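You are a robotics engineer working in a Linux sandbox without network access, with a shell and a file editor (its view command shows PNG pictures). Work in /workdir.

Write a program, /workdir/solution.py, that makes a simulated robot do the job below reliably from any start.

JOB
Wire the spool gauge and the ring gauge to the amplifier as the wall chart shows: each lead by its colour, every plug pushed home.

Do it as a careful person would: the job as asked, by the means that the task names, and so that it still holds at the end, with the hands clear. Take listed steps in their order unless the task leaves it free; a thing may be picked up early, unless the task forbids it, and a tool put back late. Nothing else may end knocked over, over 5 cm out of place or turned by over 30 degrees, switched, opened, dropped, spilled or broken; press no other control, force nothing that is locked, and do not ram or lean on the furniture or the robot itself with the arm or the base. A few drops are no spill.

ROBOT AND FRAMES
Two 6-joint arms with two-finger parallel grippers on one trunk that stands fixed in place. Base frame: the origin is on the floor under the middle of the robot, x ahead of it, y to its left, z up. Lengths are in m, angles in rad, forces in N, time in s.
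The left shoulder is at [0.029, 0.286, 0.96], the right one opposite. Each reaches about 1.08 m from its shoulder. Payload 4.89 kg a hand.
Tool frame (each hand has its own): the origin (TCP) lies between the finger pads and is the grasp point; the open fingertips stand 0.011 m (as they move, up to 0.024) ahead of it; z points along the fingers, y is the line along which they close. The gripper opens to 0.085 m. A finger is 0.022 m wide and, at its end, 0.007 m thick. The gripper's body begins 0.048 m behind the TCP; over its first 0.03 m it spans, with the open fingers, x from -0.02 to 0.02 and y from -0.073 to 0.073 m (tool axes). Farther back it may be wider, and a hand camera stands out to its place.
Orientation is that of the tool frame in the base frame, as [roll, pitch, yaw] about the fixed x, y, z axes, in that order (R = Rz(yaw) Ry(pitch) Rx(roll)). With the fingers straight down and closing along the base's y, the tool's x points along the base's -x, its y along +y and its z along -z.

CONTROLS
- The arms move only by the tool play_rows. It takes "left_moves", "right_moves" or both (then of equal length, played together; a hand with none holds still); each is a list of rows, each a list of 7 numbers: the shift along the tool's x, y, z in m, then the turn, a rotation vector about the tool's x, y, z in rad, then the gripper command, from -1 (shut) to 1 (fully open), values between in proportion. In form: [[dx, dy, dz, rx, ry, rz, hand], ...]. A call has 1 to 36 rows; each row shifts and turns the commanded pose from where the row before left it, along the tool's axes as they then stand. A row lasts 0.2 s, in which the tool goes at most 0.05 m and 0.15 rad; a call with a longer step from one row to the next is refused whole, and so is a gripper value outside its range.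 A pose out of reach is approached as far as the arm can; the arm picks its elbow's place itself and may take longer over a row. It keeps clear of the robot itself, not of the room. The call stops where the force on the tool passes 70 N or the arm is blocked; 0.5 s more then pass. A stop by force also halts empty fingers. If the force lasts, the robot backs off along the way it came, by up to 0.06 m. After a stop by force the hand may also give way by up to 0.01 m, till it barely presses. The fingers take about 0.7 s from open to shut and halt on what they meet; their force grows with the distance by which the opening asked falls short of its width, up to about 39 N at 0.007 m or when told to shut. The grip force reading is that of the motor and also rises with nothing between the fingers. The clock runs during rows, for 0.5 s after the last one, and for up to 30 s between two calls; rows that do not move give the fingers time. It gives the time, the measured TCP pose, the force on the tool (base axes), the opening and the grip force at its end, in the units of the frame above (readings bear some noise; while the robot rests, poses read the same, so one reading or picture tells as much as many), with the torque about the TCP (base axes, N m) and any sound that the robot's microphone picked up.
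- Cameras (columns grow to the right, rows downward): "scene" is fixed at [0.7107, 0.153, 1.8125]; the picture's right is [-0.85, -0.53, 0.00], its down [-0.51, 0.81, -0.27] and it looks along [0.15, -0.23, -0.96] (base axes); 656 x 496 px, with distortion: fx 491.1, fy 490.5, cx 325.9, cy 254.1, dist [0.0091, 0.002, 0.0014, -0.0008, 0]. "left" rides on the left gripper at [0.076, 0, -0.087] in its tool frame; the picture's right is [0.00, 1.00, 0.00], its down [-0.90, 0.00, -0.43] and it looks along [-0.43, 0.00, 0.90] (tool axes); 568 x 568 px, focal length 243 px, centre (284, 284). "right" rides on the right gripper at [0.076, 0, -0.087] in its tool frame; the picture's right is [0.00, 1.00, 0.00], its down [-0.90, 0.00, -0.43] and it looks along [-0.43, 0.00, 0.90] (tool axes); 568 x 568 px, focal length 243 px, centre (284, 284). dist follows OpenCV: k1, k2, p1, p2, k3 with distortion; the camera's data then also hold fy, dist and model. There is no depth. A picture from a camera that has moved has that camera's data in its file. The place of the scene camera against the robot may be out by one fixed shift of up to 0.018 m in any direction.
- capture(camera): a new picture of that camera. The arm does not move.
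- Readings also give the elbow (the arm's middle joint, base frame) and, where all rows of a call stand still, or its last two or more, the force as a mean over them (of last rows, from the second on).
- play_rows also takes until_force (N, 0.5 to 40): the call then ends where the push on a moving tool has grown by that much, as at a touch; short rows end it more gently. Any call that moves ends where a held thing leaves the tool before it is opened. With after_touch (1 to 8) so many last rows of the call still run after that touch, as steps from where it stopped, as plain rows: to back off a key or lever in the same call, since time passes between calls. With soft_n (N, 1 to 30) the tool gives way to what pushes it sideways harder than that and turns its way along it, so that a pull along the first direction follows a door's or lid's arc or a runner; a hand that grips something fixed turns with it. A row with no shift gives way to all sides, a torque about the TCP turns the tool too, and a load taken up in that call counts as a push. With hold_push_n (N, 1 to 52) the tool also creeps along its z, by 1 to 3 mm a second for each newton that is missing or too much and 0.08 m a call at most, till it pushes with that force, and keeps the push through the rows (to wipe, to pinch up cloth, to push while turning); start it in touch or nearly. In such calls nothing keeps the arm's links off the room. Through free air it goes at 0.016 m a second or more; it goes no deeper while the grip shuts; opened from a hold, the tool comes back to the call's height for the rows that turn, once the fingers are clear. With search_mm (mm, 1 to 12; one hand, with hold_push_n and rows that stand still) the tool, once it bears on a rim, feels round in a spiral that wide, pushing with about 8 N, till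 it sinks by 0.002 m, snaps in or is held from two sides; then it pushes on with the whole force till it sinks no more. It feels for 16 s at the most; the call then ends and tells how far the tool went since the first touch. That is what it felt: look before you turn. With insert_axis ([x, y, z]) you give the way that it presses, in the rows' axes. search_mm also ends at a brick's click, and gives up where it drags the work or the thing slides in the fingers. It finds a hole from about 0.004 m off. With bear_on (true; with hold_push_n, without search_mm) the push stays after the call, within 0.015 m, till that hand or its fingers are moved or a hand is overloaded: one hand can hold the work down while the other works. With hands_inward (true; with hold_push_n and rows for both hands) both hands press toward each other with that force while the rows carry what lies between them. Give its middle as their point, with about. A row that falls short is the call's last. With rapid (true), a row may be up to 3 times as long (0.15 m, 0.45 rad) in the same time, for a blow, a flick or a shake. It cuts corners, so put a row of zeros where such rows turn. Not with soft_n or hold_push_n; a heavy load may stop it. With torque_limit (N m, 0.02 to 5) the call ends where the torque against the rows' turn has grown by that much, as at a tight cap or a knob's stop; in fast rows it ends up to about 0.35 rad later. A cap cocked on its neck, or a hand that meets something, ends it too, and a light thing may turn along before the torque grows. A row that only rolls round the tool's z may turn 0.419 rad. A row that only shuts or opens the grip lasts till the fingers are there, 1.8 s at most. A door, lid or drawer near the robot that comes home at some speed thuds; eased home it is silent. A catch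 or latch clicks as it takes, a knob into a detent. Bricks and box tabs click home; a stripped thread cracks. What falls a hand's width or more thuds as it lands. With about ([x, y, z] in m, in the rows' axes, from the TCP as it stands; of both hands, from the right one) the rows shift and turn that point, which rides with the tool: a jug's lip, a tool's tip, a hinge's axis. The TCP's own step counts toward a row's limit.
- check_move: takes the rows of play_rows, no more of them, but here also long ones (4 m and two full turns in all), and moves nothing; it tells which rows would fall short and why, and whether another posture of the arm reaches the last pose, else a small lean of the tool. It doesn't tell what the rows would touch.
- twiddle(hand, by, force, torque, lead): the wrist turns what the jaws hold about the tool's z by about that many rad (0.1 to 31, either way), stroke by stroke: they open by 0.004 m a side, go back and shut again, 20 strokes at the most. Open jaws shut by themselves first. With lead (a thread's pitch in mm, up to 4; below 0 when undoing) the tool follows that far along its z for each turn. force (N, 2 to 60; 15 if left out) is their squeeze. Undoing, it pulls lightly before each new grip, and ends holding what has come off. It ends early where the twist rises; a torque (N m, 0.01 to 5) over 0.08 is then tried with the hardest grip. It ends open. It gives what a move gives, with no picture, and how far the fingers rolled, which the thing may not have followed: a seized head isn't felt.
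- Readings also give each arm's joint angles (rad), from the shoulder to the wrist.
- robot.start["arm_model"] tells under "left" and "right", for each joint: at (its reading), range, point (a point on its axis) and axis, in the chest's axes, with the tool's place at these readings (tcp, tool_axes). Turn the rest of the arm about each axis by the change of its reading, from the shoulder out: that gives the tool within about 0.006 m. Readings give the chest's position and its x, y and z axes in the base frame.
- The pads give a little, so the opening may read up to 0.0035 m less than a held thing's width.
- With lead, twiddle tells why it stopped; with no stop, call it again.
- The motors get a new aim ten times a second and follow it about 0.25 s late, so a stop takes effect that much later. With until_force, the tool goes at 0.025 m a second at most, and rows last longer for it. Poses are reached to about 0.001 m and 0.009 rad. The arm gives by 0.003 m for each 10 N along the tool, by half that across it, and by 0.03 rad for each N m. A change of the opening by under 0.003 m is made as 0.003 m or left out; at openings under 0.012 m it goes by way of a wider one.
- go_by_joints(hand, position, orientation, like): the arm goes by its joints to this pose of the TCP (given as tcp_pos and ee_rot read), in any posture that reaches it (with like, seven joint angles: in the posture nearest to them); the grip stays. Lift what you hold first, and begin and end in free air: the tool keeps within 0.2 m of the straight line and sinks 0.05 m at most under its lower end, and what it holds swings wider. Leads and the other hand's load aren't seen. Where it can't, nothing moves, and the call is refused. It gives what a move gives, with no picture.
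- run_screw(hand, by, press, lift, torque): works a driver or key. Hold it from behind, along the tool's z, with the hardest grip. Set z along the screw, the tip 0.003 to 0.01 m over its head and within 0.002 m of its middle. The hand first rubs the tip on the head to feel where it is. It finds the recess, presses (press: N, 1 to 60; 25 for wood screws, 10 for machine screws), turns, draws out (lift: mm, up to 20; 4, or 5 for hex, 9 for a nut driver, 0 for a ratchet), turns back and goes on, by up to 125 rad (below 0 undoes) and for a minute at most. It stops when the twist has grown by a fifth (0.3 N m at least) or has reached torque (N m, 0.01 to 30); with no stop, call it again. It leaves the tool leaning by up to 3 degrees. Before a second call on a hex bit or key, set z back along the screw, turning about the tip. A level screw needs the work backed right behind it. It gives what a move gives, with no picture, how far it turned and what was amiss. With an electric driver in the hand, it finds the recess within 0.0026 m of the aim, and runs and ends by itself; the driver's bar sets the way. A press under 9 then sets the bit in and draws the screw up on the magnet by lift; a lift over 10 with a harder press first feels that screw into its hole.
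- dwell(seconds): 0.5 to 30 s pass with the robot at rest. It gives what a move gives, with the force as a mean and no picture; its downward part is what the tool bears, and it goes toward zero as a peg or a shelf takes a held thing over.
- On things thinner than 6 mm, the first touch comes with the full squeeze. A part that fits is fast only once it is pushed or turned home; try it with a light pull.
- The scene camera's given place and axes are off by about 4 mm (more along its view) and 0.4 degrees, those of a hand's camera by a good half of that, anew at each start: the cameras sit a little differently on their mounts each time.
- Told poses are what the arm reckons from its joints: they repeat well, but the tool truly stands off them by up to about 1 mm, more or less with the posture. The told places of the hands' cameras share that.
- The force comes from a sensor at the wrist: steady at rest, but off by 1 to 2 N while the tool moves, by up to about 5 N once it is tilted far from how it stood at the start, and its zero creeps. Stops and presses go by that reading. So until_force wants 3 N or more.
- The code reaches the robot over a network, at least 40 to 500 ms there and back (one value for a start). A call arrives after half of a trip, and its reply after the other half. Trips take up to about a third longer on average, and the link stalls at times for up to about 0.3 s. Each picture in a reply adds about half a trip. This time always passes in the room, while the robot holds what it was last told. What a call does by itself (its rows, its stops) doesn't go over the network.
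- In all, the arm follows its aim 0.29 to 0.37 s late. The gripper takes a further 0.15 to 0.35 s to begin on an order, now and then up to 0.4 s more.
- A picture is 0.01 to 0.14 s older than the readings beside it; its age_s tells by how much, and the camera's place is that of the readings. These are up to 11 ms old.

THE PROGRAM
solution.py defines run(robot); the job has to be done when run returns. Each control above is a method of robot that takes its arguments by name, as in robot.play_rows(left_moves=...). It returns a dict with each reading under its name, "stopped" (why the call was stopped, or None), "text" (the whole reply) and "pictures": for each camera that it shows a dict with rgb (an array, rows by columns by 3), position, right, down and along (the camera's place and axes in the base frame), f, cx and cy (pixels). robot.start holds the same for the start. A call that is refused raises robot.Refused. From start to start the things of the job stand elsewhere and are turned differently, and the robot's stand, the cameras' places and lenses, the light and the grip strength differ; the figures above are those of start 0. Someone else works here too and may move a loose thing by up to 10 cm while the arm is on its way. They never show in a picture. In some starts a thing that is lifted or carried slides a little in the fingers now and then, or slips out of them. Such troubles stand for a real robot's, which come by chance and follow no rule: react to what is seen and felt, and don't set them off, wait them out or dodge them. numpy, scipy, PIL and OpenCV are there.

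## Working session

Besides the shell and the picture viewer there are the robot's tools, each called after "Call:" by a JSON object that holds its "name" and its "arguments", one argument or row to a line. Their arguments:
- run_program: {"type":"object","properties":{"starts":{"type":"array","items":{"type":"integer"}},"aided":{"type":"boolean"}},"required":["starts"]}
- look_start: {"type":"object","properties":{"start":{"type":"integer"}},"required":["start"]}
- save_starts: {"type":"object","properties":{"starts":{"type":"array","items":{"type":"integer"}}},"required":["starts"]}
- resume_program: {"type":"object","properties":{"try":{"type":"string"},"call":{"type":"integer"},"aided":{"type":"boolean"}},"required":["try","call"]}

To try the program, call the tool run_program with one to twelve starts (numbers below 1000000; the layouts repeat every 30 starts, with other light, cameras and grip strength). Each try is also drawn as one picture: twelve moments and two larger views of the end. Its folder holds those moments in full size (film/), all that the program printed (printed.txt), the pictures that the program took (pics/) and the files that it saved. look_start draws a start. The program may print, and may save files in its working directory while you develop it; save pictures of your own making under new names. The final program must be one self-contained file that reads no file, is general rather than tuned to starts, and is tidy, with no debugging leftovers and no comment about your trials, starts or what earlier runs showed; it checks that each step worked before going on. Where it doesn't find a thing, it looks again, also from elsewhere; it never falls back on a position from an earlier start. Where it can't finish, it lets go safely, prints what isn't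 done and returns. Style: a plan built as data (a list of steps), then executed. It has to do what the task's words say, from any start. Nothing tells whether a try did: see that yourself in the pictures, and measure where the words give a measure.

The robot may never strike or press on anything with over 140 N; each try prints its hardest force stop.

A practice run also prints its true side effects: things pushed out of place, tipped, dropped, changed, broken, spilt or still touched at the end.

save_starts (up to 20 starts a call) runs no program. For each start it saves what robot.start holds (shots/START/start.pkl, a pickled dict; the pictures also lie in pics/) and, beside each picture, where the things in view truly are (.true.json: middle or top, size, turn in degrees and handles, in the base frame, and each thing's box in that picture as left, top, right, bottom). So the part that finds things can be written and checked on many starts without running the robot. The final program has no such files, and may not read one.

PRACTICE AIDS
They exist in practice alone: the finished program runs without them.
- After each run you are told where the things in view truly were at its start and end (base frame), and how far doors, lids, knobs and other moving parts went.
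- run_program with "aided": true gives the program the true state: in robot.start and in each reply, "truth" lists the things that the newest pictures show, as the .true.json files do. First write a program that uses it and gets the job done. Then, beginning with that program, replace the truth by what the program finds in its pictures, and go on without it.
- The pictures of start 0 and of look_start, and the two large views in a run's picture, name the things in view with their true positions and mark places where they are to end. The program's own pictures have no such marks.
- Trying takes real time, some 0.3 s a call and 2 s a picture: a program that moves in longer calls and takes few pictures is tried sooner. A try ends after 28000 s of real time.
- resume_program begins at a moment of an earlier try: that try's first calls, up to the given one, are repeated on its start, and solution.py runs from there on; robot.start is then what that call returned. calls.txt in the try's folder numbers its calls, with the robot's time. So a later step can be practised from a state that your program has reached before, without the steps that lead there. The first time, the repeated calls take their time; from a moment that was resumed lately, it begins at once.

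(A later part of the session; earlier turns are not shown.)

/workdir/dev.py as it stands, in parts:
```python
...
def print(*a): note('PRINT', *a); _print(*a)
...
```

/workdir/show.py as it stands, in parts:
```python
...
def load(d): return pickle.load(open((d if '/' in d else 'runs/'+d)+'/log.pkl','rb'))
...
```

View /workdir/runs/024_start144/film.png

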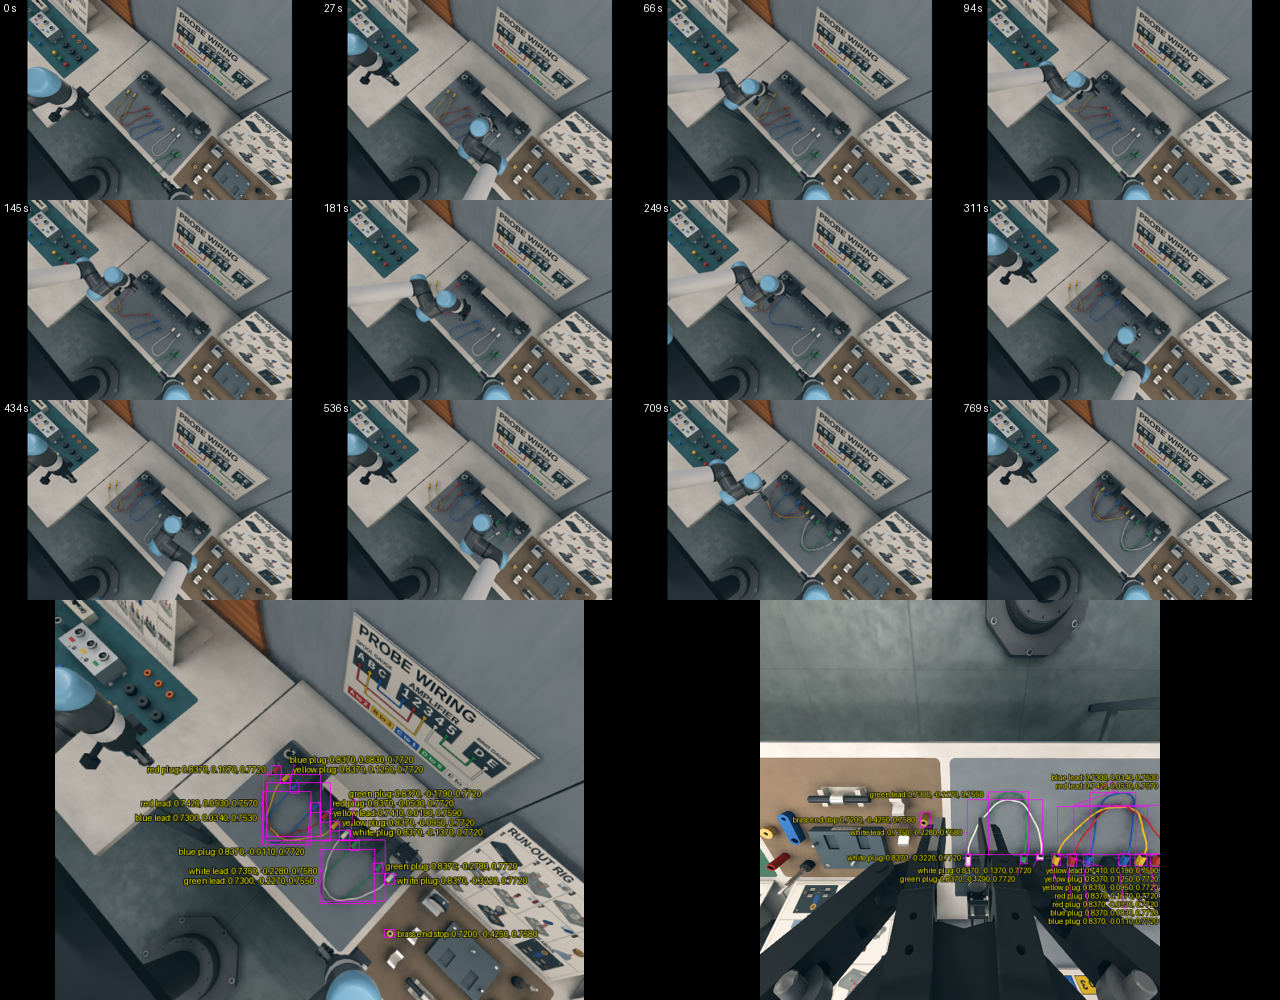

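Call:
{"name": "run_program", "arguments": {
  "starts": [5021,7336,9139,12140,20243,31346,45067,60005,77703,123459,500012,987643],
  "aided": false
}}

```text
start 5021: the program ran to its end; ended at 648 s after 334 calls; force stops 0; side effects: none; picture: runs/025_start5021/film.png
truly, at the start (base frame, m): yellow lead middle [0.637, 0.3, 0.743]; yellow plug middle [0.747, 0.321, 0.746], turned 88.0 degrees; yellow plug middle [0.746, 0.273, 0.746], turned 88.0 degrees; red lead middle [0.597, 0.098, 0.743]; red plug middle [0.703, 0.133, 0.746], turned 96.0 degrees; red plug middle [0.708, 0.085, 0.746], turned 96.0 degrees; blue lead middle [0.638, 0.009, 0.743]; blue plug middle [0.745, 0.023, 0.746], turned 94.0 degrees; blue plug middle [0.748, -0.024, 0.746], turned 94.0 degrees; white lead middle [0.577, -0.059, 0.743]; white plug middle [0.685, -0.028, 0.746], turned 94.0 degrees; white plug middle [0.688, -0.076, 0.746], turned 94.0 degrees; green lead middle [0.602, -0.173, 0.743]; green plug middle [0.711, -0.198, 0.746], turned 64.0 degrees; green plug middle [0.69, -0.242, 0.746], turned 64.0 degrees; brass end stop middle [0.67, -0.325, 0.758], turned -90.0 degrees
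truly, at the end (base frame, m): yellow lead middle [0.69, 0.115, 0.759]; yellow plug middle [0.787, 0.225, 0.772], turned 90.0 degrees; yellow plug middle [0.787, 0.005, 0.772], turned 90.0 degrees; red lead middle [0.69, 0.157, 0.759]; red plug middle [0.787, 0.267, 0.772], turned 90.0 degrees; red plug middle [0.787, 0.047, 0.772], turned 90.0 degrees; blue lead middle [0.681, 0.148, 0.754]; blue plug middle [0.787, 0.183, 0.772], turned 90.0 degrees; blue plug middle [0.787, 0.089, 0.772], turned 90.0 degrees; white lead middle [0.685, -0.128, 0.758]; white plug middle [0.787, -0.037, 0.772], turned 90.0 degrees; white plug middle [0.787, -0.222, 0.772], turned 90.0 degrees; green lead middle [0.679, -0.127, 0.755]; green plug middle [0.787, -0.079, 0.772], turned 90.0 degrees; green plug middle [0.787, -0.178, 0.772], turned 90.0 degrees; vee block middle [0.63, -0.38, 0.758], turned -90.0 degrees
All ten plugs are home.

start 7336: the program ran to its end; ended at 578 s after 337 calls; force stops 0; side effects: none; picture: runs/025_start7336/film.png
truly, at the start (base frame, m): yellow lead middle [0.616, 0.209, 0.743]; yellow plug middle [0.727, 0.226, 0.746], turned 86.0 degrees; yellow plug middle [0.724, 0.178, 0.746], turned 86.0 degrees; red lead middle [0.692, 0.107, 0.743]; red plug middle [0.798, 0.073, 0.746], turned 60.0 degrees; red plug middle [0.775, 0.032, 0.746], turned 60.0 degrees; blue lead middle [0.654, -0.069, 0.743]; blue plug middle [0.757, -0.021, 0.746], turned 103.0 degrees; blue plug middle [0.764, -0.067, 0.746], turned 102.0 degrees; white lead middle [0.65, -0.129, 0.745]; white plug middle [0.759, -0.152, 0.746], turned 69.0 degrees; white plug middle [0.742, -0.19, 0.746], turned 67.0 degrees; green lead middle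 [0.632, -0.241, 0.743]; green plug middle [0.744, -0.242, 0.746], turned 77.0 degrees; green plug middle [0.733, -0.289, 0.746], turned 77.0 degrees; brass end stop middle [0.72, -0.375, 0.758], turned -90.0 degrees
truly, at the end (base frame, m): yellow lead middle [0.74, 0.065, 0.759]; yellow plug middle [0.837, 0.175, 0.772], turned 90.0 degrees; yellow plug middle [0.837, -0.045, 0.772], turned 90.0 degrees; red lead middle [0.74, 0.106, 0.758]; red plug middle [0.837, 0.217, 0.772], turned 90.0 degrees; red plug middle [0.837, -0.003, 0.772], turned 90.0 degrees; blue lead middle [0.729, 0.085, 0.754]; blue plug middle [0.837, 0.133, 0.772], turned 90.0 degrees; blue plug middle [0.837, 0.039, 0.772], turned 90.0 degrees; white lead middle [0.735, -0.179, 0.758]; white plug middle [0.837, -0.087, 0.772], turned 90.0 degrees; white plug middle [0.837, -0.272, 0.772], turned 90.0 degrees; green lead middle [0.729, -0.177, 0.755]; green plug middle [0.837, -0.129, 0.772], turned 90.0 degrees; green plug middle [0.837, -0.228, 0.772], turned 90.0 degrees; vee block middle [0.68, -0.43, 0.758], turned -90.0 degrees
All ten plugs are home.

start 9139: the program ran to its end; ended at 738 s after 349 calls; force stops 0; side effects: none; picture: runs/025_start9139/film.png
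truly, at the start (base frame, m): yellow lead middle [0.567, 0.312, 0.743]; yellow plug middle [0.677, 0.333, 0.746], turned 88.0 degrees; yellow plug middle [0.675, 0.285, 0.746], turned 88.0 degrees; red lead middle [0.606, 0.166, 0.744]; red plug middle [0.7, 0.227, 0.746], turned 109.0 degrees; red plug middle [0.717, 0.18, 0.747], turned 111.0 degrees; blue lead middle [0.608, 0.129, 0.744]; blue plug middle [0.712, 0.087, 0.746], turned 53.0 degrees; blue plug middle [0.685, 0.047, 0.746], turned 58.0 degrees; white lead middle [0.642, 0.003, 0.743]; white plug middle [0.752, 0.041, 0.746], turned 81.0 degrees; white plug middle [0.743, -0.006, 0.746], turned 80.0 degrees; green lead middle [0.597, -0.137, 0.743]; green plug middle [0.705, -0.112, 0.746], turned 91.0 degrees; green plug middle [0.706, -0.16, 0.746], turned 91.0 degrees; brass end stop middle [0.67, -0.275, 0.758], turned -90.0 degrees
truly, at the end (base frame, m): yellow lead middle [0.69, 0.165, 0.759]; yellow plug middle [0.787, 0.275, 0.772], turned 90.0 degrees; yellow plug middle [0.787, 0.055, 0.772], turned 90.0 degrees; red lead middle [0.691, 0.207, 0.756]; red plug middle [0.787, 0.317, 0.772], turned 90.0 degrees; red plug middle [0.787, 0.097, 0.772], turned 90.0 degrees; blue lead middle [0.679, 0.183, 0.754]; blue plug middle [0.786, 0.233, 0.771], turned 91.0 degrees; blue plug middle [0.787, 0.139, 0.772], turned 90.0 degrees; white lead middle [0.688, -0.092, 0.759]; white plug middle [0.787, 0.013, 0.772], turned 90.0 degrees; white plug middle [0.787, -0.172, 0.772], turned 90.0 degrees; green lead middle [0.679, -0.078, 0.755]; green plug middle [0.787, -0.029, 0.772], turned 90.0 degrees; green plug middle [0.787, -0.128, 0.772], turned 90.0 degrees; vee block middle [0.63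, -0.33, 0.758], turned -90.0 degrees
All ten plugs are home.

start 12140: the program ran to its end; ended at 735 s after 342 calls; force stops 0; side effects: none; picture: runs/025_start12140/film.png
truly, at the start (base frame, m): yellow lead middle [0.561, 0.353, 0.743]; yellow plug middle [0.669, 0.38, 0.746], turned 91.0 degrees; yellow plug middle [0.67, 0.332, 0.746], turned 91.0 degrees; red lead middle [0.634, 0.251, 0.743]; red plug middle [0.744, 0.26, 0.746], turned 85.0 degrees; red plug middle [0.74, 0.212, 0.746], turned 84.0 degrees; blue lead middle [0.607, 0.152, 0.743]; blue plug middle [0.714, 0.116, 0.746], turned 56.0 degrees; blue plug middle [0.687, 0.076, 0.746], turned 56.0 degrees; white lead middle [0.578, 0.0, 0.743]; white plug middle [0.689, 0.008, 0.746], turned 82.0 degrees; white plug middle [0.682, -0.039, 0.746], turned 82.0 degrees; green lead middle [0.565, -0.121, 0.743]; green plug middle [0.667, -0.075, 0.746], turned 102.0 degrees; green plug middle [0.676, -0.122, 0.746], turned 102.0 degrees; brass end stop middle [0.67, -0.225, 0.758], turned -90.0 degrees
truly, at the end (base frame, m): yellow lead middle [0.69, 0.215, 0.759]; yellow plug middle [0.787, 0.325, 0.772], turned 90.0 degrees; yellow plug middle [0.787, 0.105, 0.772], turned 90.0 degrees; red lead middle [0.69, 0.257, 0.759]; red plug middle [0.787, 0.367, 0.772], turned 90.0 degrees; red plug middle [0.787, 0.147, 0.772], turned 90.0 degrees; blue lead middle [0.679, 0.235, 0.754]; blue plug middle [0.787, 0.283, 0.772], turned 90.0 degrees; blue plug middle [0.787, 0.189, 0.772], turned 90.0 degrees; white lead middle [0.685, -0.028, 0.759]; white plug middle [0.787, 0.063, 0.772], turned 90.0 degrees; white plug middle [0.787, -0.122, 0.772], turned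 90.0 degrees; green lead middle [0.679, -0.027, 0.755]; green plug middle [0.787, 0.021, 0.772], turned 90.0 degrees; green plug middle [0.787, -0.078, 0.772], turned 90.0 degrees; test shaft middle [0.615, -0.405, 0.765], turned 180.0 degrees
All ten plugs are home.

start 20243: the program ran to its end; ended at 727 s after 337 calls; force stops 0; side effects: none; picture: runs/025_start20243/film.png
truly, at the start (base frame, m): yellow lead middle [0.577, 0.169, 0.742]; yellow plug middle [0.683, 0.135, 0.746], turned 60.0 degrees; yellow plug middle [0.659, 0.094, 0.746], turned 60.0 degrees; red lead middle [0.656, 0.014, 0.745]; red plug middle [0.748, 0.075, 0.746], turned 108.0 degrees; red plug middle [0.768, 0.032, 0.746], turned 109.0 degrees; blue lead middle [0.649, -0.029, 0.743]; blue plug middle [0.764, -0.045, 0.746], turned 73.0 degrees; blue plug middle [0.74, -0.086, 0.746], turned 71.0 degrees; white lead middle [0.677, -0.231, 0.744]; white plug middle [0.775, -0.179, 0.746], turned 106.0 degrees; white plug middle [0.789, -0.225, 0.746], turned 106.0 degrees; green lead middle [0.69, -0.285, 0.744]; green plug middle [0.799, -0.32, 0.746], turned 60.0 degrees; green plug middle [0.771, -0.36, 0.746], turned 60.0 degrees; vee block middle [0.68, -0.48, 0.758], turned -90.0 degrees
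truly, at the end (base frame, m): yellow lead middle [0.74, 0.015, 0.759]; yellow plug middle [0.837, 0.125, 0.772], turned 90.0 degrees; yellow plug middle [0.837, -0.095, 0.772], turned 90.0 degrees; red lead middle [0.74, 0.057, 0.758]; red plug middle [0.837, 0.167, 0.772], turned 90.0 degrees; red plug middle [0.837, -0.053, 0.772], turned 90.0 degrees; blue lead middle [0.729, 0.035, 0.754]; blue plug middle [0.837, 0.083, 0.772], turned 90.0 degrees; blue plug middle [0.837, -0.011, 0.772], turned 90.0 degrees; white lead middle [0.74, -0.218, 0.763]; white plug middle [0.837, -0.137, 0.772], turned 90.0 degrees; white plug middle [0.837, -0.322, 0.772], turned 90.0 degrees; green lead middle [0.746, -0.256, 0.759]; green plug middle [0.837, -0.179, 0.772], turned 91.0 degrees; green plug middle [0.837, -0.278, 0.772], turned 90.0 degrees; brass end stop middle [0.72, -0.425, 0.758], turned -90.0 degrees
All ten plugs are home.

start 31346: the program ran to its end; ended at 567 s after 338 calls; force stops 0; side effects: none; picture: runs/025_start31346/film.png
truly, at the start (base frame, m): yellow lead middle [0.684, 0.291, 0.743]; yellow plug middle [0.796, 0.292, 0.746], turned 78.0 degrees; yellow plug middle [0.786, 0.245, 0.746], turned 78.0 degrees; red lead middle [0.668, 0.191, 0.743]; red plug middle [0.777, 0.168, 0.746], turned 66.0 degrees; red plug middle [0.758, 0.125, 0.746], turned 66.0 degrees; blue lead middle [0.659, 0.057, 0.743]; blue plug middle [0.771, 0.064, 0.746], turned 81.0 degrees; blue plug middle [0.763, 0.017, 0.746], turned 81.0 degrees; white lead middle [0.591, -0.014, 0.743]; white plug middle [0.699, 0.014, 0.746], turned 92.0 degrees; white plug middle [0.701, -0.034, 0.746], turned 92.0 degrees; green lead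 middle [0.617, -0.21, 0.743]; green plug middle [0.728, -0.199, 0.746], turned 83.0 degrees; green plug middle [0.723, -0.247, 0.746], turned 83.0 degrees
truly, at the end (base frame, m): yellow lead middle [0.74, 0.115, 0.758]; yellow plug middle [0.837, 0.225, 0.772], turned 90.0 degrees; yellow plug middle [0.837, 0.005, 0.772], turned 90.0 degrees; red lead middle [0.74, 0.156, 0.758]; red plug middle [0.837, 0.267, 0.772], turned 90.0 degrees; red plug middle [0.837, 0.047, 0.772], turned 90.0 degrees; blue lead middle [0.729, 0.135, 0.754]; blue plug middle [0.837, 0.183, 0.772], turned 90.0 degrees; blue plug middle [0.837, 0.089, 0.772], turned 90.0 degrees; white lead middle [0.735, -0.128, 0.758]; white plug middle [0.837, -0.037, 0.772], turned 90.0 degrees; white plug middle [0.837, -0.222, 0.772], turned 90.0 degrees; green lead middle [0.729, -0.127, 0.755]; green plug middle [0.837, -0.079, 0.772], turned 90.0 degrees; green plug middle [0.837, -0.178, 0.772], turned 90.0 degrees; vee block middle [0.68, -0.38, 0.758], turned -90.0 degrees
All ten plugs are home.

start 45067: the program ran to its end; ended at 621 s after 338 calls; force stops 0; side effects: none; picture: runs/025_start45067/film.png
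truly, at the start (base frame, m): yellow lead middle [0.641, 0.336, 0.743]; yellow plug middle [0.731, 0.401, 0.746], turned 113.0 degrees; yellow plug middle [0.75, 0.357, 0.746], turned 113.0 degrees; red lead middle [0.56, 0.233, 0.743]; red plug middle [0.672, 0.224, 0.746], turned 73.0 degrees; red plug middle [0.657, 0.178, 0.746], turned 73.0 degrees; blue lead middle [0.648, 0.135, 0.743]; blue plug middle [0.749, 0.191, 0.746], turned 97.0 degrees; blue plug middle [0.754, 0.143, 0.746], turned 97.0 degrees; white lead middle [0.617, 0.031, 0.743]; white plug middle [0.72, 0.073, 0.746], turned 100.0 degrees; white plug middle [0.728, 0.026, 0.746], turned 100.0 degrees; green lead middle [0.575, -0.089, 0.743]; green plug middle [0.685, -0.072, 0.746], turned 86.0 degrees; green plug middle [0.682, -0.12, 0.746], turned 86.0 degrees; brass end stop middle [0.67, -0.225, 0.758], turned -90.0 degrees
truly, at the end (base frame, m): yellow lead middle [0.69, 0.215, 0.76]; yellow plug middle [0.787, 0.325, 0.772], turned 90.0 degrees; yellow plug middle [0.787, 0.105, 0.772], turned 89.0 degrees; red lead middle [0.69, 0.257, 0.759]; red plug middle [0.787, 0.367, 0.772], turned 91.0 degrees; red plug middle [0.787, 0.147, 0.772], turned 90.0 degrees; blue lead middle [0.681, 0.222, 0.755]; blue plug middle [0.787, 0.283, 0.772], turned 90.0 degrees; blue plug middle [0.787, 0.189, 0.772], turned 90.0 degrees; white lead middle [0.685, -0.029, 0.759]; white plug middle [0.787, 0.063, 0.772], turned 91.0 degrees; white plug middle [0.787, -0.122, 0.772], turned 90.0 degrees; green lead middle [0.679, -0.027, 0.755]; green plug middle [0.787, 0.021, 0.772], turned 90.0 degrees; green plug middle [0.787, -0.078, 0.772], turned 90.0 degrees; test shaft middle [0.615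, -0.405, 0.765], turned 180.0 degrees
All ten plugs are home.

start 60005: the program ran to its end; ended at 608 s after 336 calls; force stops 0; side effects: none; picture: runs/025_start60005/film.png
truly, at the start (base frame, m): yellow lead middle [0.644, 0.171, 0.744]; yellow plug middle [0.749, 0.208, 0.746], turned 98.0 degrees; yellow plug middle [0.755, 0.16, 0.746], turned 98.0 degrees; red lead middle [0.655, 0.097, 0.744]; red plug middle [0.763, 0.091, 0.746], turned 73.0 degrees; red plug middle [0.756, 0.044, 0.746], turned 73.0 degrees; blue lead middle [0.645, -0.054, 0.744]; blue plug middle [0.75, -0.017, 0.746], turned 99.0 degrees; blue plug middle [0.757, -0.063, 0.746], turned 94.0 degrees; white lead middle [0.643, -0.116, 0.744]; white plug middle [0.755, -0.12, 0.746], turned 75.0 degrees; white plug middle [0.743, -0.167, 0.746], turned 76.0 degrees; green lead middle [0.687, -0.307, 0.743]; green plug middle [0.789, -0.261, 0.746], turned 102.0 degrees; green plug middle [0.799, -0.308, 0.746], turned 102.0 degrees
truly, at the end (base frame, m): yellow lead middle [0.76, 0.076, 0.77]; yellow plug middle [0.837, 0.175, 0.772], turned 90.0 degrees; yellow plug middle [0.837, -0.045, 0.772], turned 89.0 degrees; red lead middle [0.772, 0.081, 0.764]; red plug middle [0.837, 0.216, 0.772], turned 92.0 degrees; red plug middle [0.837, -0.003, 0.772], turned 90.0 degrees; blue lead middle [0.755, 0.033, 0.758]; blue plug middle [0.837, 0.133, 0.772], turned 91.0 degrees; blue plug middle [0.837, 0.039, 0.772], turned 91.0 degrees; white lead middle [0.759, -0.138, 0.762]; white plug middle [0.837, -0.087, 0.772], turned 89.0 degrees; white plug middle [0.837, -0.272, 0.772], turned 90.0 degrees; green lead middle [0.73, -0.176, 0.754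]; green plug middle [0.837, -0.129, 0.772], turned 90.0 degrees; green plug middle [0.837, -0.228, 0.772], turned 90.0 degrees; vee block middle [0.68, -0.43, 0.758], turned -90.0 degrees
All ten plugs are home.

start 77703: the program ran to its end; ended at 572 s after 337 calls; force stops 0; side effects: none; picture: runs/025_start77703/film.png
truly, at the start (base frame, m): yellow lead middle [0.636, 0.311, 0.744]; yellow plug middle [0.728, 0.374, 0.746], turned 109.0 degrees; yellow plug middle [0.747, 0.329, 0.747], turned 111.0 degrees; red lead middle [0.668, 0.287, 0.743]; red plug middle [0.78, 0.279, 0.746], turned 73.0 degrees; red plug middle [0.766, 0.232, 0.746], turned 77.0 degrees; blue lead middle [0.682, 0.152, 0.743]; blue plug middle [0.788, 0.19, 0.746], turned 98.0 degrees; blue plug middle [0.794, 0.143, 0.746], turned 98.0 degrees; white lead middle [0.638, -0.028, 0.743]; white plug middle [0.738, 0.022, 0.746], turned 104.0 degrees; white plug middle [0.749, -0.017, 0.747], turned 107.0 degrees; green lead middle [0.657, -0.062, 0.744]; green plug middle [0.767, -0.099, 0.746], turned 60.0 degrees; green plug middle [0.733, -0.139, 0.746], turned 61.0 degrees; brass end stop middle [0.72, -0.225, 0.758], turned -90.0 degrees
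truly, at the end (base frame, m): yellow lead middle [0.74, 0.215, 0.758]; yellow plug middle [0.837, 0.325, 0.772], turned 90.0 degrees; yellow plug middle [0.837, 0.105, 0.772], turned 90.0 degrees; red lead middle [0.74, 0.256, 0.758]; red plug middle [0.837, 0.367, 0.772], turned 90.0 degrees; red plug middle [0.837, 0.147, 0.772], turned 90.0 degrees; blue lead middle [0.729, 0.234, 0.754]; blue plug middle [0.837, 0.283, 0.772], turned 90.0 degrees; blue plug middle [0.837, 0.189, 0.772], turned 90.0 degrees; white lead middle [0.736, -0.029, 0.756]; white plug middle [0.837, 0.063, 0.772], turned 90.0 degrees; white plug middle [0.837, -0.122, 0.772], turned 90.0 degrees; green lead middle [0.729, -0.03, 0.755]; green plug middle [0.837, 0.021, 0.772], turned 90.0 degrees; green plug middle [0.837, -0.078, 0.772], turned 90.0 degrees; test shaft middle [0.665, -0.405, 0.765], turned 180.0 degrees
All ten plugs are home.

start 123459: the program ran to its end; ended at 634 s after 338 calls; force stops 0; side effects: none; picture: runs/025_start123459/film.png
truly, at the start (base frame, m): yellow lead middle [0.658, 0.291, 0.743]; yellow plug middle [0.769, 0.305, 0.746], turned 85.0 degrees; yellow plug middle [0.765, 0.257, 0.746], turned 85.0 degrees; red lead middle [0.611, 0.122, 0.743]; red plug middle [0.705, 0.181, 0.746], turned 110.0 degrees; red plug middle [0.722, 0.136, 0.746], turned 107.0 degrees; blue lead middle [0.622, 0.056, 0.744]; blue plug middle [0.734, 0.065, 0.746], turned 83.0 degrees; blue plug middle [0.727, 0.018, 0.746], turned 80.0 degrees; white lead middle [0.672, -0.041, 0.743]; white plug middle [0.784, -0.036, 0.746], turned 80.0 degrees; white plug middle [0.775, -0.083, 0.746], turned 80.0 degrees; green lead middle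 [0.695, -0.132, 0.743]; green plug middle [0.806, -0.126, 0.746], turned 81.0 degrees; green plug middle [0.799, -0.173, 0.746], turned 81.0 degrees; vee block middle [0.68, -0.33, 0.758], turned -90.0 degrees
truly, at the end (base frame, m): yellow lead middle [0.74, 0.165, 0.759]; yellow plug middle [0.837, 0.275, 0.772], turned 90.0 degrees; yellow plug middle [0.837, 0.055, 0.772], turned 89.0 degrees; red lead middle [0.74, 0.207, 0.759]; red plug middle [0.837, 0.317, 0.772], turned 90.0 degrees; red plug middle [0.837, 0.097, 0.772], turned 90.0 degrees; blue lead middle [0.729, 0.185, 0.754]; blue plug middle [0.837, 0.233, 0.772], turned 90.0 degrees; blue plug middle [0.837, 0.139, 0.772], turned 90.0 degrees; white lead middle [0.735, -0.079, 0.759]; white plug middle [0.837, 0.013, 0.772], turned 90.0 degrees; white plug middle [0.837, -0.172, 0.772], turned 90.0 degrees; green lead middle [0.729, -0.077, 0.755]; green plug middle [0.837, -0.029, 0.772], turned 90.0 degrees; green plug middle [0.837, -0.128, 0.772], turned 90.0 degrees; vee block middle [0.68, -0.33, 0.758], turned -90.0 degrees
All ten plugs are home.

start 500012: the program ran to its end; ended at 593 s after 334 calls; force stops 0; side effects: none; picture: runs/025_start500012/film.png
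truly, at the start (base frame, m): yellow lead middle [0.623, 0.207, 0.743]; yellow plug middle [0.732, 0.23, 0.746], turned 90.0 degrees; yellow plug middle [0.732, 0.182, 0.746], turned 90.0 degrees; red lead middle [0.628, 0.104, 0.743]; red plug middle [0.739, 0.118, 0.746], turned 85.0 degrees; red plug middle [0.735, 0.07, 0.746], turned 85.0 degrees; blue lead middle [0.658, -0.003, 0.743]; blue plug middle [0.764, 0.034, 0.746], turned 97.0 degrees; blue plug middle [0.77, -0.013, 0.746], turned 97.0 degrees; white lead middle [0.662, -0.119, 0.743]; white plug middle [0.761, -0.076, 0.746], turned 95.0 degrees; white plug middle [0.777, -0.123, 0.746], turned 101.0 degrees; green lead middle [0.629, -0.157, 0.744]; green plug middle [0.736, -0.191, 0.746], turned 60.0 degrees; green plug middle [0.712, -0.232, 0.746], turned 61.0 degrees; brass end stop middle [0.72, -0.325, 0.758], turned -90.0 degrees
truly, at the end (base frame, m): yellow lead middle [0.74, 0.115, 0.759]; yellow plug middle [0.837, 0.225, 0.772], turned 90.0 degrees; yellow plug middle [0.837, 0.005, 0.772], turned 90.0 degrees; red lead middle [0.74, 0.157, 0.758]; red plug middle [0.837, 0.267, 0.772], turned 90.0 degrees; red plug middle [0.837, 0.047, 0.772], turned 90.0 degrees; blue lead middle [0.729, 0.135, 0.754]; blue plug middle [0.837, 0.183, 0.772], turned 90.0 degrees; blue plug middle [0.837, 0.089, 0.772], turned 90.0 degrees; white lead middle [0.735, -0.129, 0.759]; white plug middle [0.837, -0.037, 0.772], turned 90.0 degrees; white plug middle [0.837, -0.222, 0.772], turned 90.0 degrees; green lead middle [0.729, -0.127, 0.755]; green plug middle [0.837, -0.079, 0.772], turned 90.0 degrees; green plug middle [0.837, -0.178, 0.772], turned 90.0 degrees; vee block middle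 [0.68, -0.38, 0.758], turned -90.0 degrees
All ten plugs are home.

start 987643: the program ran to its end; ended at 717 s after 344 calls; force stops 0; side effects: none; picture: runs/025_start987643/film.png
truly, at the start (base frame, m): yellow lead middle [0.7, 0.361, 0.743]; yellow plug middle [0.804, 0.321, 0.746], turned 57.0 degrees; yellow plug middle [0.777, 0.281, 0.746], turned 57.0 degrees; red lead middle [0.678, 0.11, 0.744]; red plug middle [0.759, 0.188, 0.746], turned 121.0 degrees; red plug middle [0.783, 0.146, 0.746], turned 123.0 degrees; blue lead middle [0.635, 0.093, 0.744]; blue plug middle [0.745, 0.064, 0.747], turned 62.0 degrees; blue plug middle [0.721, 0.022, 0.746], turned 65.0 degrees; white lead middle [0.657, -0.087, 0.743]; white plug middle [0.754, -0.032, 0.746], turned 107.0 degrees; white plug middle [0.768, -0.078, 0.746], turned 107.0 degrees; green lead middle [0.638, -0.184, 0.743]; green plug middle [0.742, -0.143, 0.746], turned 99.0 degrees; green plug middle [0.749, -0.191, 0.746], turned 99.0 degrees; brass end stop middle [0.72, -0.275, 0.758], turned -90.0 degrees
truly, at the end (base frame, m): yellow lead middle [0.74, 0.165, 0.762]; yellow plug middle [0.837, 0.275, 0.772], turned 90.0 degrees; yellow plug middle [0.837, 0.055, 0.772], turned 90.0 degrees; red lead middle [0.746, 0.214, 0.762]; red plug middle [0.837, 0.317, 0.772], turned 91.0 degrees; red plug middle [0.837, 0.097, 0.772], turned 89.0 degrees; blue lead middle [0.742, 0.164, 0.756]; blue plug middle [0.836, 0.233, 0.772], turned 92.0 degrees; blue plug middle [0.837, 0.139, 0.772], turned 90.0 degrees; white lead middle [0.735, -0.079, 0.758]; white plug middle [0.837, 0.013, 0.772], turned 90.0 degrees; white plug middle [0.837, -0.172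, 0.772], turned 90.0 degrees; green lead middle [0.729, -0.077, 0.755]; green plug middle [0.837, -0.029, 0.772], turned 90.0 degrees; green plug middle [0.837, -0.128, 0.772], turned 90.0 degrees; vee block middle [0.68, -0.33, 0.758], turned -90.0 degrees
All ten plugs are home.
```

```bash
cd /workdir && for s in 9139 987643 60005; do echo == $s; ls runs/025_start$s; ls runs/025_start$s/pics | tail -24 | tr '\n' ' '; ls runs/025_start$s/film | tr '\n' ' '; tail -26 runs/025_start$s/calls.txt | tr '\n' ';'; echo; done
```

```text
== 9139
calls.txt
film
film.png
pics
printed.txt
solution.py
366_left.json 366_left.png 374_left.json 374_left.png 376_left.json 376_left.png 378_left.json 378_left.png 380_left.json 380_left.png 382_left.json 382_left.png 384_left.json 384_left.png 386_left.json 386_left.png 388_left.json 388_left.png 390_left.json 390_left.png 395_right.json 395_right.png 397_right.json 397_right.png 00_0s.png 01_27s.png 02_64s.png 03_92s.png 04_135s.png 05_176s.png 06_246s.png 07_307s.png 08_426s.png 09_530s.png 10_691s.png 11_738s.png 324 701.9 s play_rows;325 702.3 s capture;326 704.2 s play_rows;327 704.7 s capture;328 706.6 s play_rows;329 707.1 s capture;330 709.0 s play_rows;331 709.5 s capture;332 711.6 s play_rows;333 712.1 s capture;334 714.1 s play_rows;335 714.6 s capture;336 716.5 s play_rows;337 717.0 s capture;338 719.0 s play_rows;339 719.4 s capture;340 721.4 s play_rows;341 721.9 s capture;342 723.9 s play_rows;343 727.1 s play_rows;344 730.2 s play_rows;345 730.7 s capture;346 732.7 s play_rows;347 733.2 s capture;348 735.1 s play_rows;349 737.6 s play_rows;
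== 987643
calls.txt
film
film.png
pics
printed.txt
solution.py
360_left.json 360_left.png 367_left.json 367_left.png 369_left.json 369_left.png 371_left.json 371_left.png 373_left.json 373_left.png 375_left.json 375_left.png 378_left.json 378_left.png 380_left.json 380_left.png 382_left.json 382_left.png 384_left.json 384_left.png 388_right.json 388_right.png 390_right.json 390_right.png 00_0s.png 01_27s.png 02_66s.png 03_95s.png 04_125s.png 05_162s.png 06_230s.png 07_288s.png 08_360s.png 09_446s.png 10_624s.png 11_717s.png 319 683.0 s play_rows;320 683.4 s capture;321 685.2 s play_rows;322 685.6 s capture;323 687.4 s play_rows;324 687.8 s capture;325 689.7 s play_rows;326 690.1 s capture;327 692.1 s play_rows;328 692.6 s capture;329 694.5 s play_rows;330 695.0 s capture;331 696.8 s play_rows;332 697.1 s capture;333 698.9 s play_rows;334 699.3 s capture;335 701.1 s play_rows;336 701.5 s capture;337 703.4 s play_rows;338 706.8 s play_rows;339 710.0 s play_rows;340 710.3 s capture;341 712.2 s play_rows;342 712.6 s capture;343 714.4 s play_rows;344 717.1 s play_rows;
== 60005
calls.txt
film
film.png
pics
printed.txt
solution.py
350_left.json 350_left.png 357_left.json 357_left.png 359_left.json 359_left.png 361_left.json 361_left.png 363_left.json 363_left.png 365_left.json 365_left.png 367_left.json 367_left.png 372_right.json 372_right.png 374_right.json 374_right.png 376_right.json 376_right.png 378_right.json 378_right.png 380_right.json 380_right.png 00_0s.png 01_24s.png 02_54s.png 03_83s.png 04_112s.png 05_146s.png 06_197s.png 07_246s.png 08_309s.png 09_386s.png 10_506s.png 11_608s.png 311 581.5 s play_rows;312 581.7 s capture;313 583.2 s play_rows;314 583.4 s capture;315 584.8 s play_rows;316 585.0 s capture;317 586.4 s play_rows;318 586.6 s capture;319 588.2 s play_rows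;320 588.4 s capture;321 589.8 s play_rows;322 590.0 s capture;323 591.4 s play_rows;324 594.4 s play_rows;325 597.7 s play_rows;326 597.9 s capture;327 599.3 s play_rows;328 599.5 s capture;329 601.0 s play_rows;330 601.1 s capture;331 602.8 s play_rows;332 602.9 s capture;333 604.4 s play_rows;334 604.5 s capture;335 606.0 s play_rows;336 608.1 s play_rows;
```

View /workdir/runs/025_start987643/film.png

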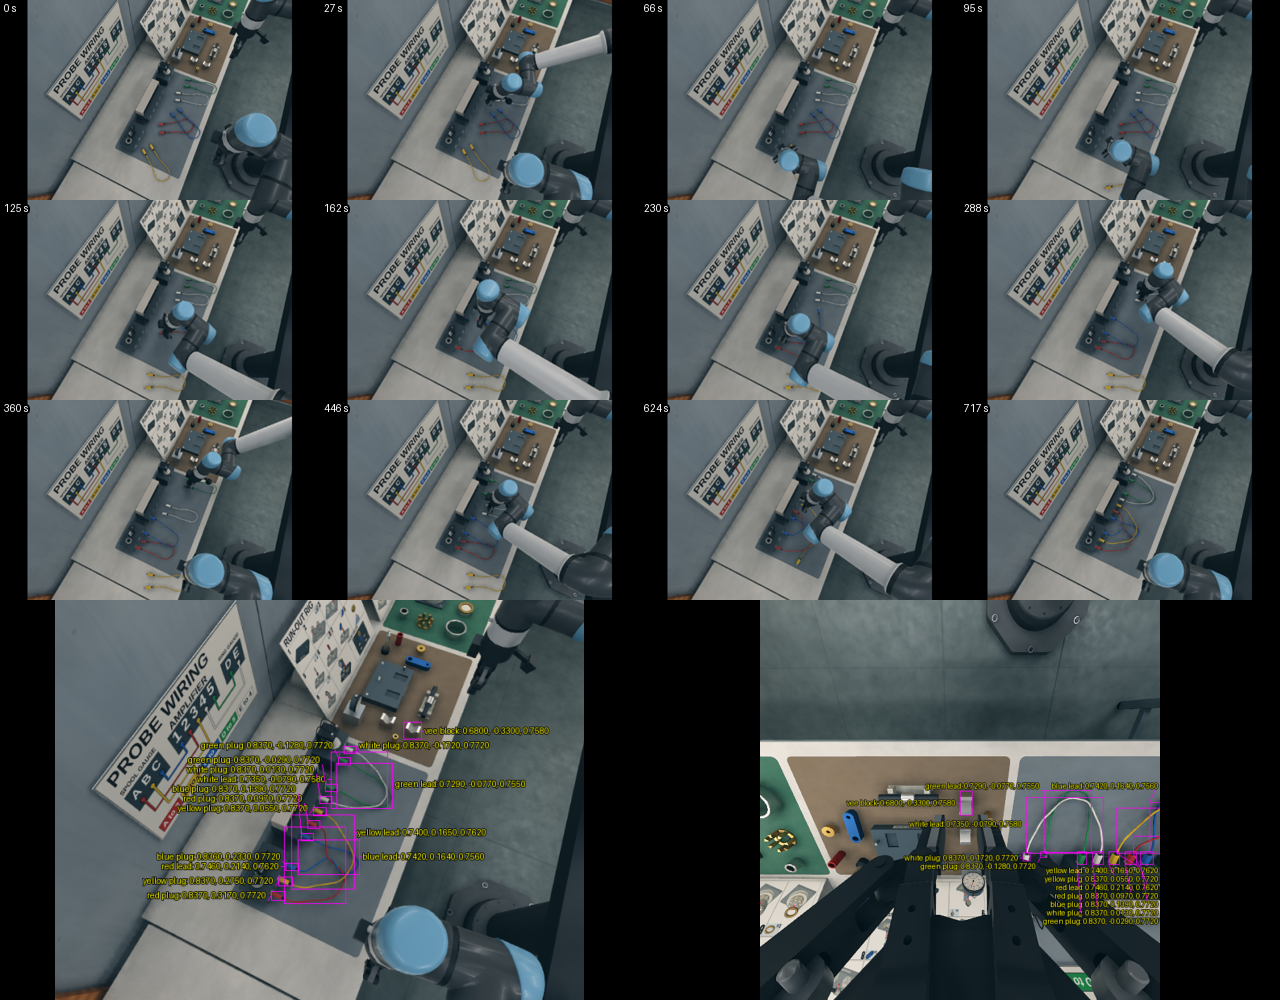

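```bash
cd /workdir && python - <<'EOF'
import cv2, numpy as np, json
rows=[]
for s,names in (('9139',['376','378','380']),('987643',['369','371','373']),('60005',['357','359','361'])):
    r=[]
    for n in names:
        im=cv2.imread(f'runs/025_start{s}/pics/{n}_left.png')
        c=cv2.resize(im[150:290,214:354],(420,420),interpolation=cv2.INTER_CUBIC)
        cv2.putText(c,f'{s} {n}',(5,20),0,0.6,(0,255,255),2); r.append(c)
    rows.append(np.hstack(r))
cv2.imwrite('tmp/zoomC.png',np.vstack(rows))
print(json.load(open('runs/025_start9139/pics/380_left.json')))
EOF
ls runs/025_start9139/pics | grep true | head -3
```

```text
{'position': [0.6772, 0.2322, 0.8969], 'right': [-0.0011, 1.0, -0.0015], 'down': [0.7578, 0.0018, 0.6524], 'along': [0.6524, -0.0004, -0.7578], 'f': 242.8, 'cx': 284.0, 'cy': 284.0, 'age_s': 0.104}
```

View /workdir/tmp/zoomC.png

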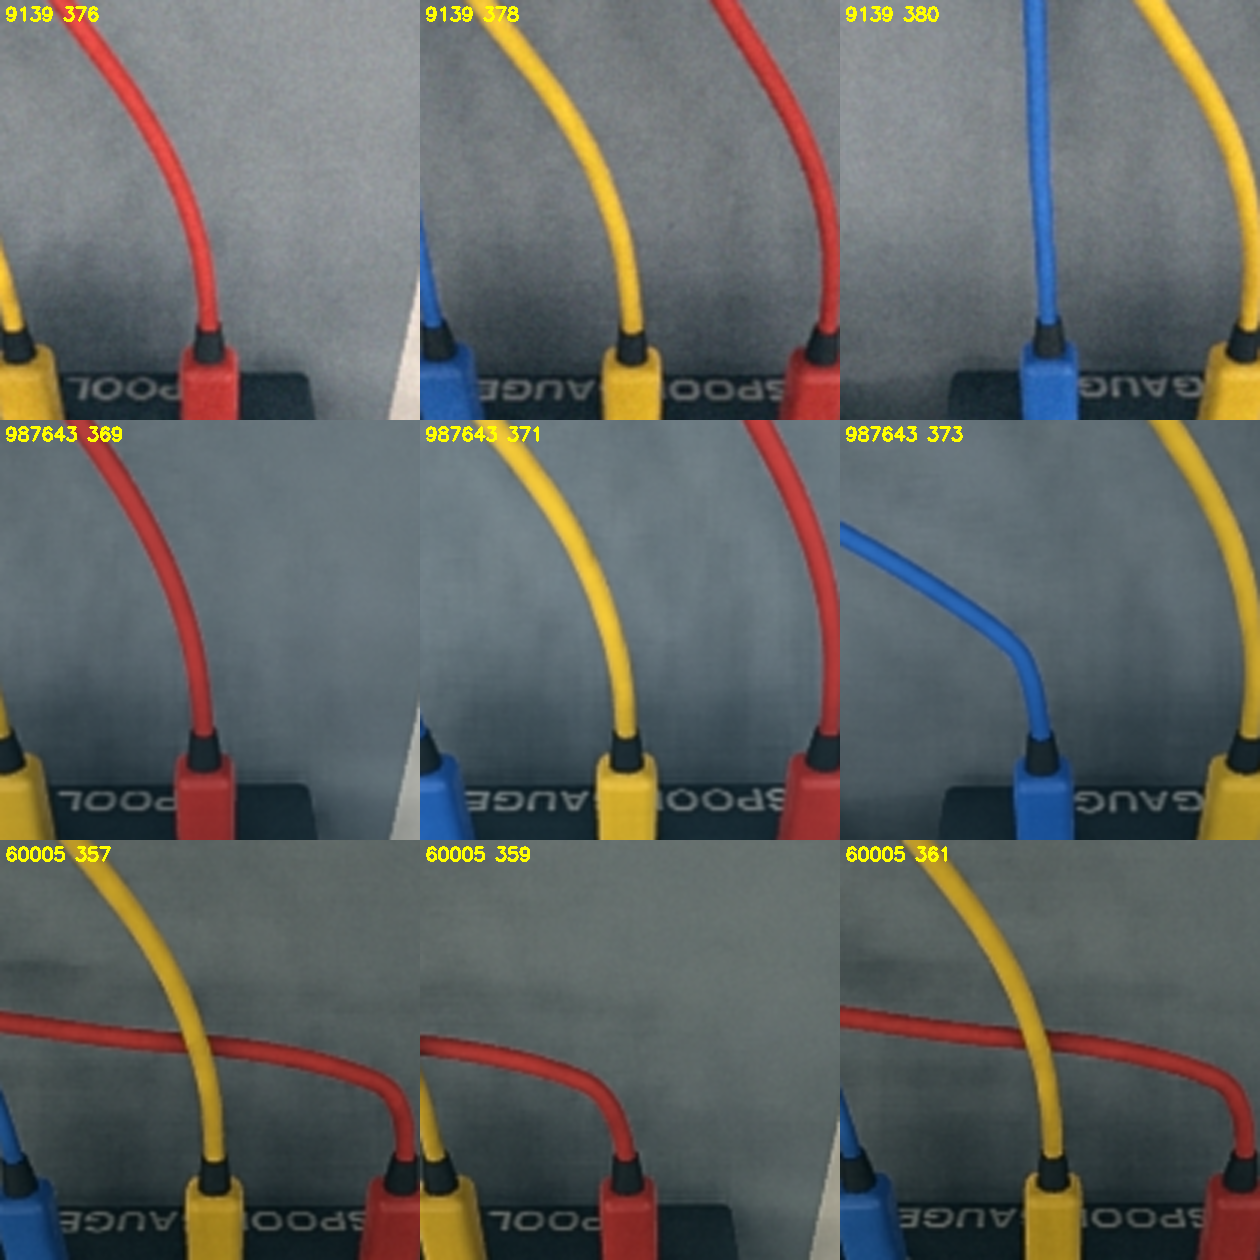

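```bash
cd /workdir && python - <<'EOF'
import cv2, numpy as np, json
rows=[]
for s,names in (('9139',['376','378','380']),('987643',['369','371','373']),('60005',['359','361','363'])):
    r=[]
    for n in names:
        im=cv2.imread(f'runs/025_start{s}/pics/{n}_left.png')
        c=cv2.resize(im[248:332,242:326],(420,420),interpolation=cv2.INTER_CUBIC)
        c=(255*(c/255.)**0.7).astype(np.uint8)
        cv2.putText(c,f'{s} {n}',(5,20),0,0.6,(0,255,255),2); r.append(c)
        print(s,n,json.load(open(f'runs/025_start{s}/pics/{n}_left.json'))['position'])
    rows.append(np.hstack(r))
cv2.imwrite('tmp/zoomC2.png',np.vstack(rows))
EOF
```

```text
9139 376 [0.6776, 0.3169, 0.8977]
9139 378 [0.6772, 0.2741, 0.8976]
9139 380 [0.6772, 0.2322, 0.8969]
987643 369 [0.7288, 0.3171, 0.8979]
987643 371 [0.7285, 0.2751, 0.8982]
987643 373 [0.728, 0.2331, 0.8982]
60005 359 [0.7278, 0.2178, 0.8971]
60005 361 [0.7277, 0.1764, 0.8969]
60005 363 [0.7277, 0.1342, 0.8963]
```

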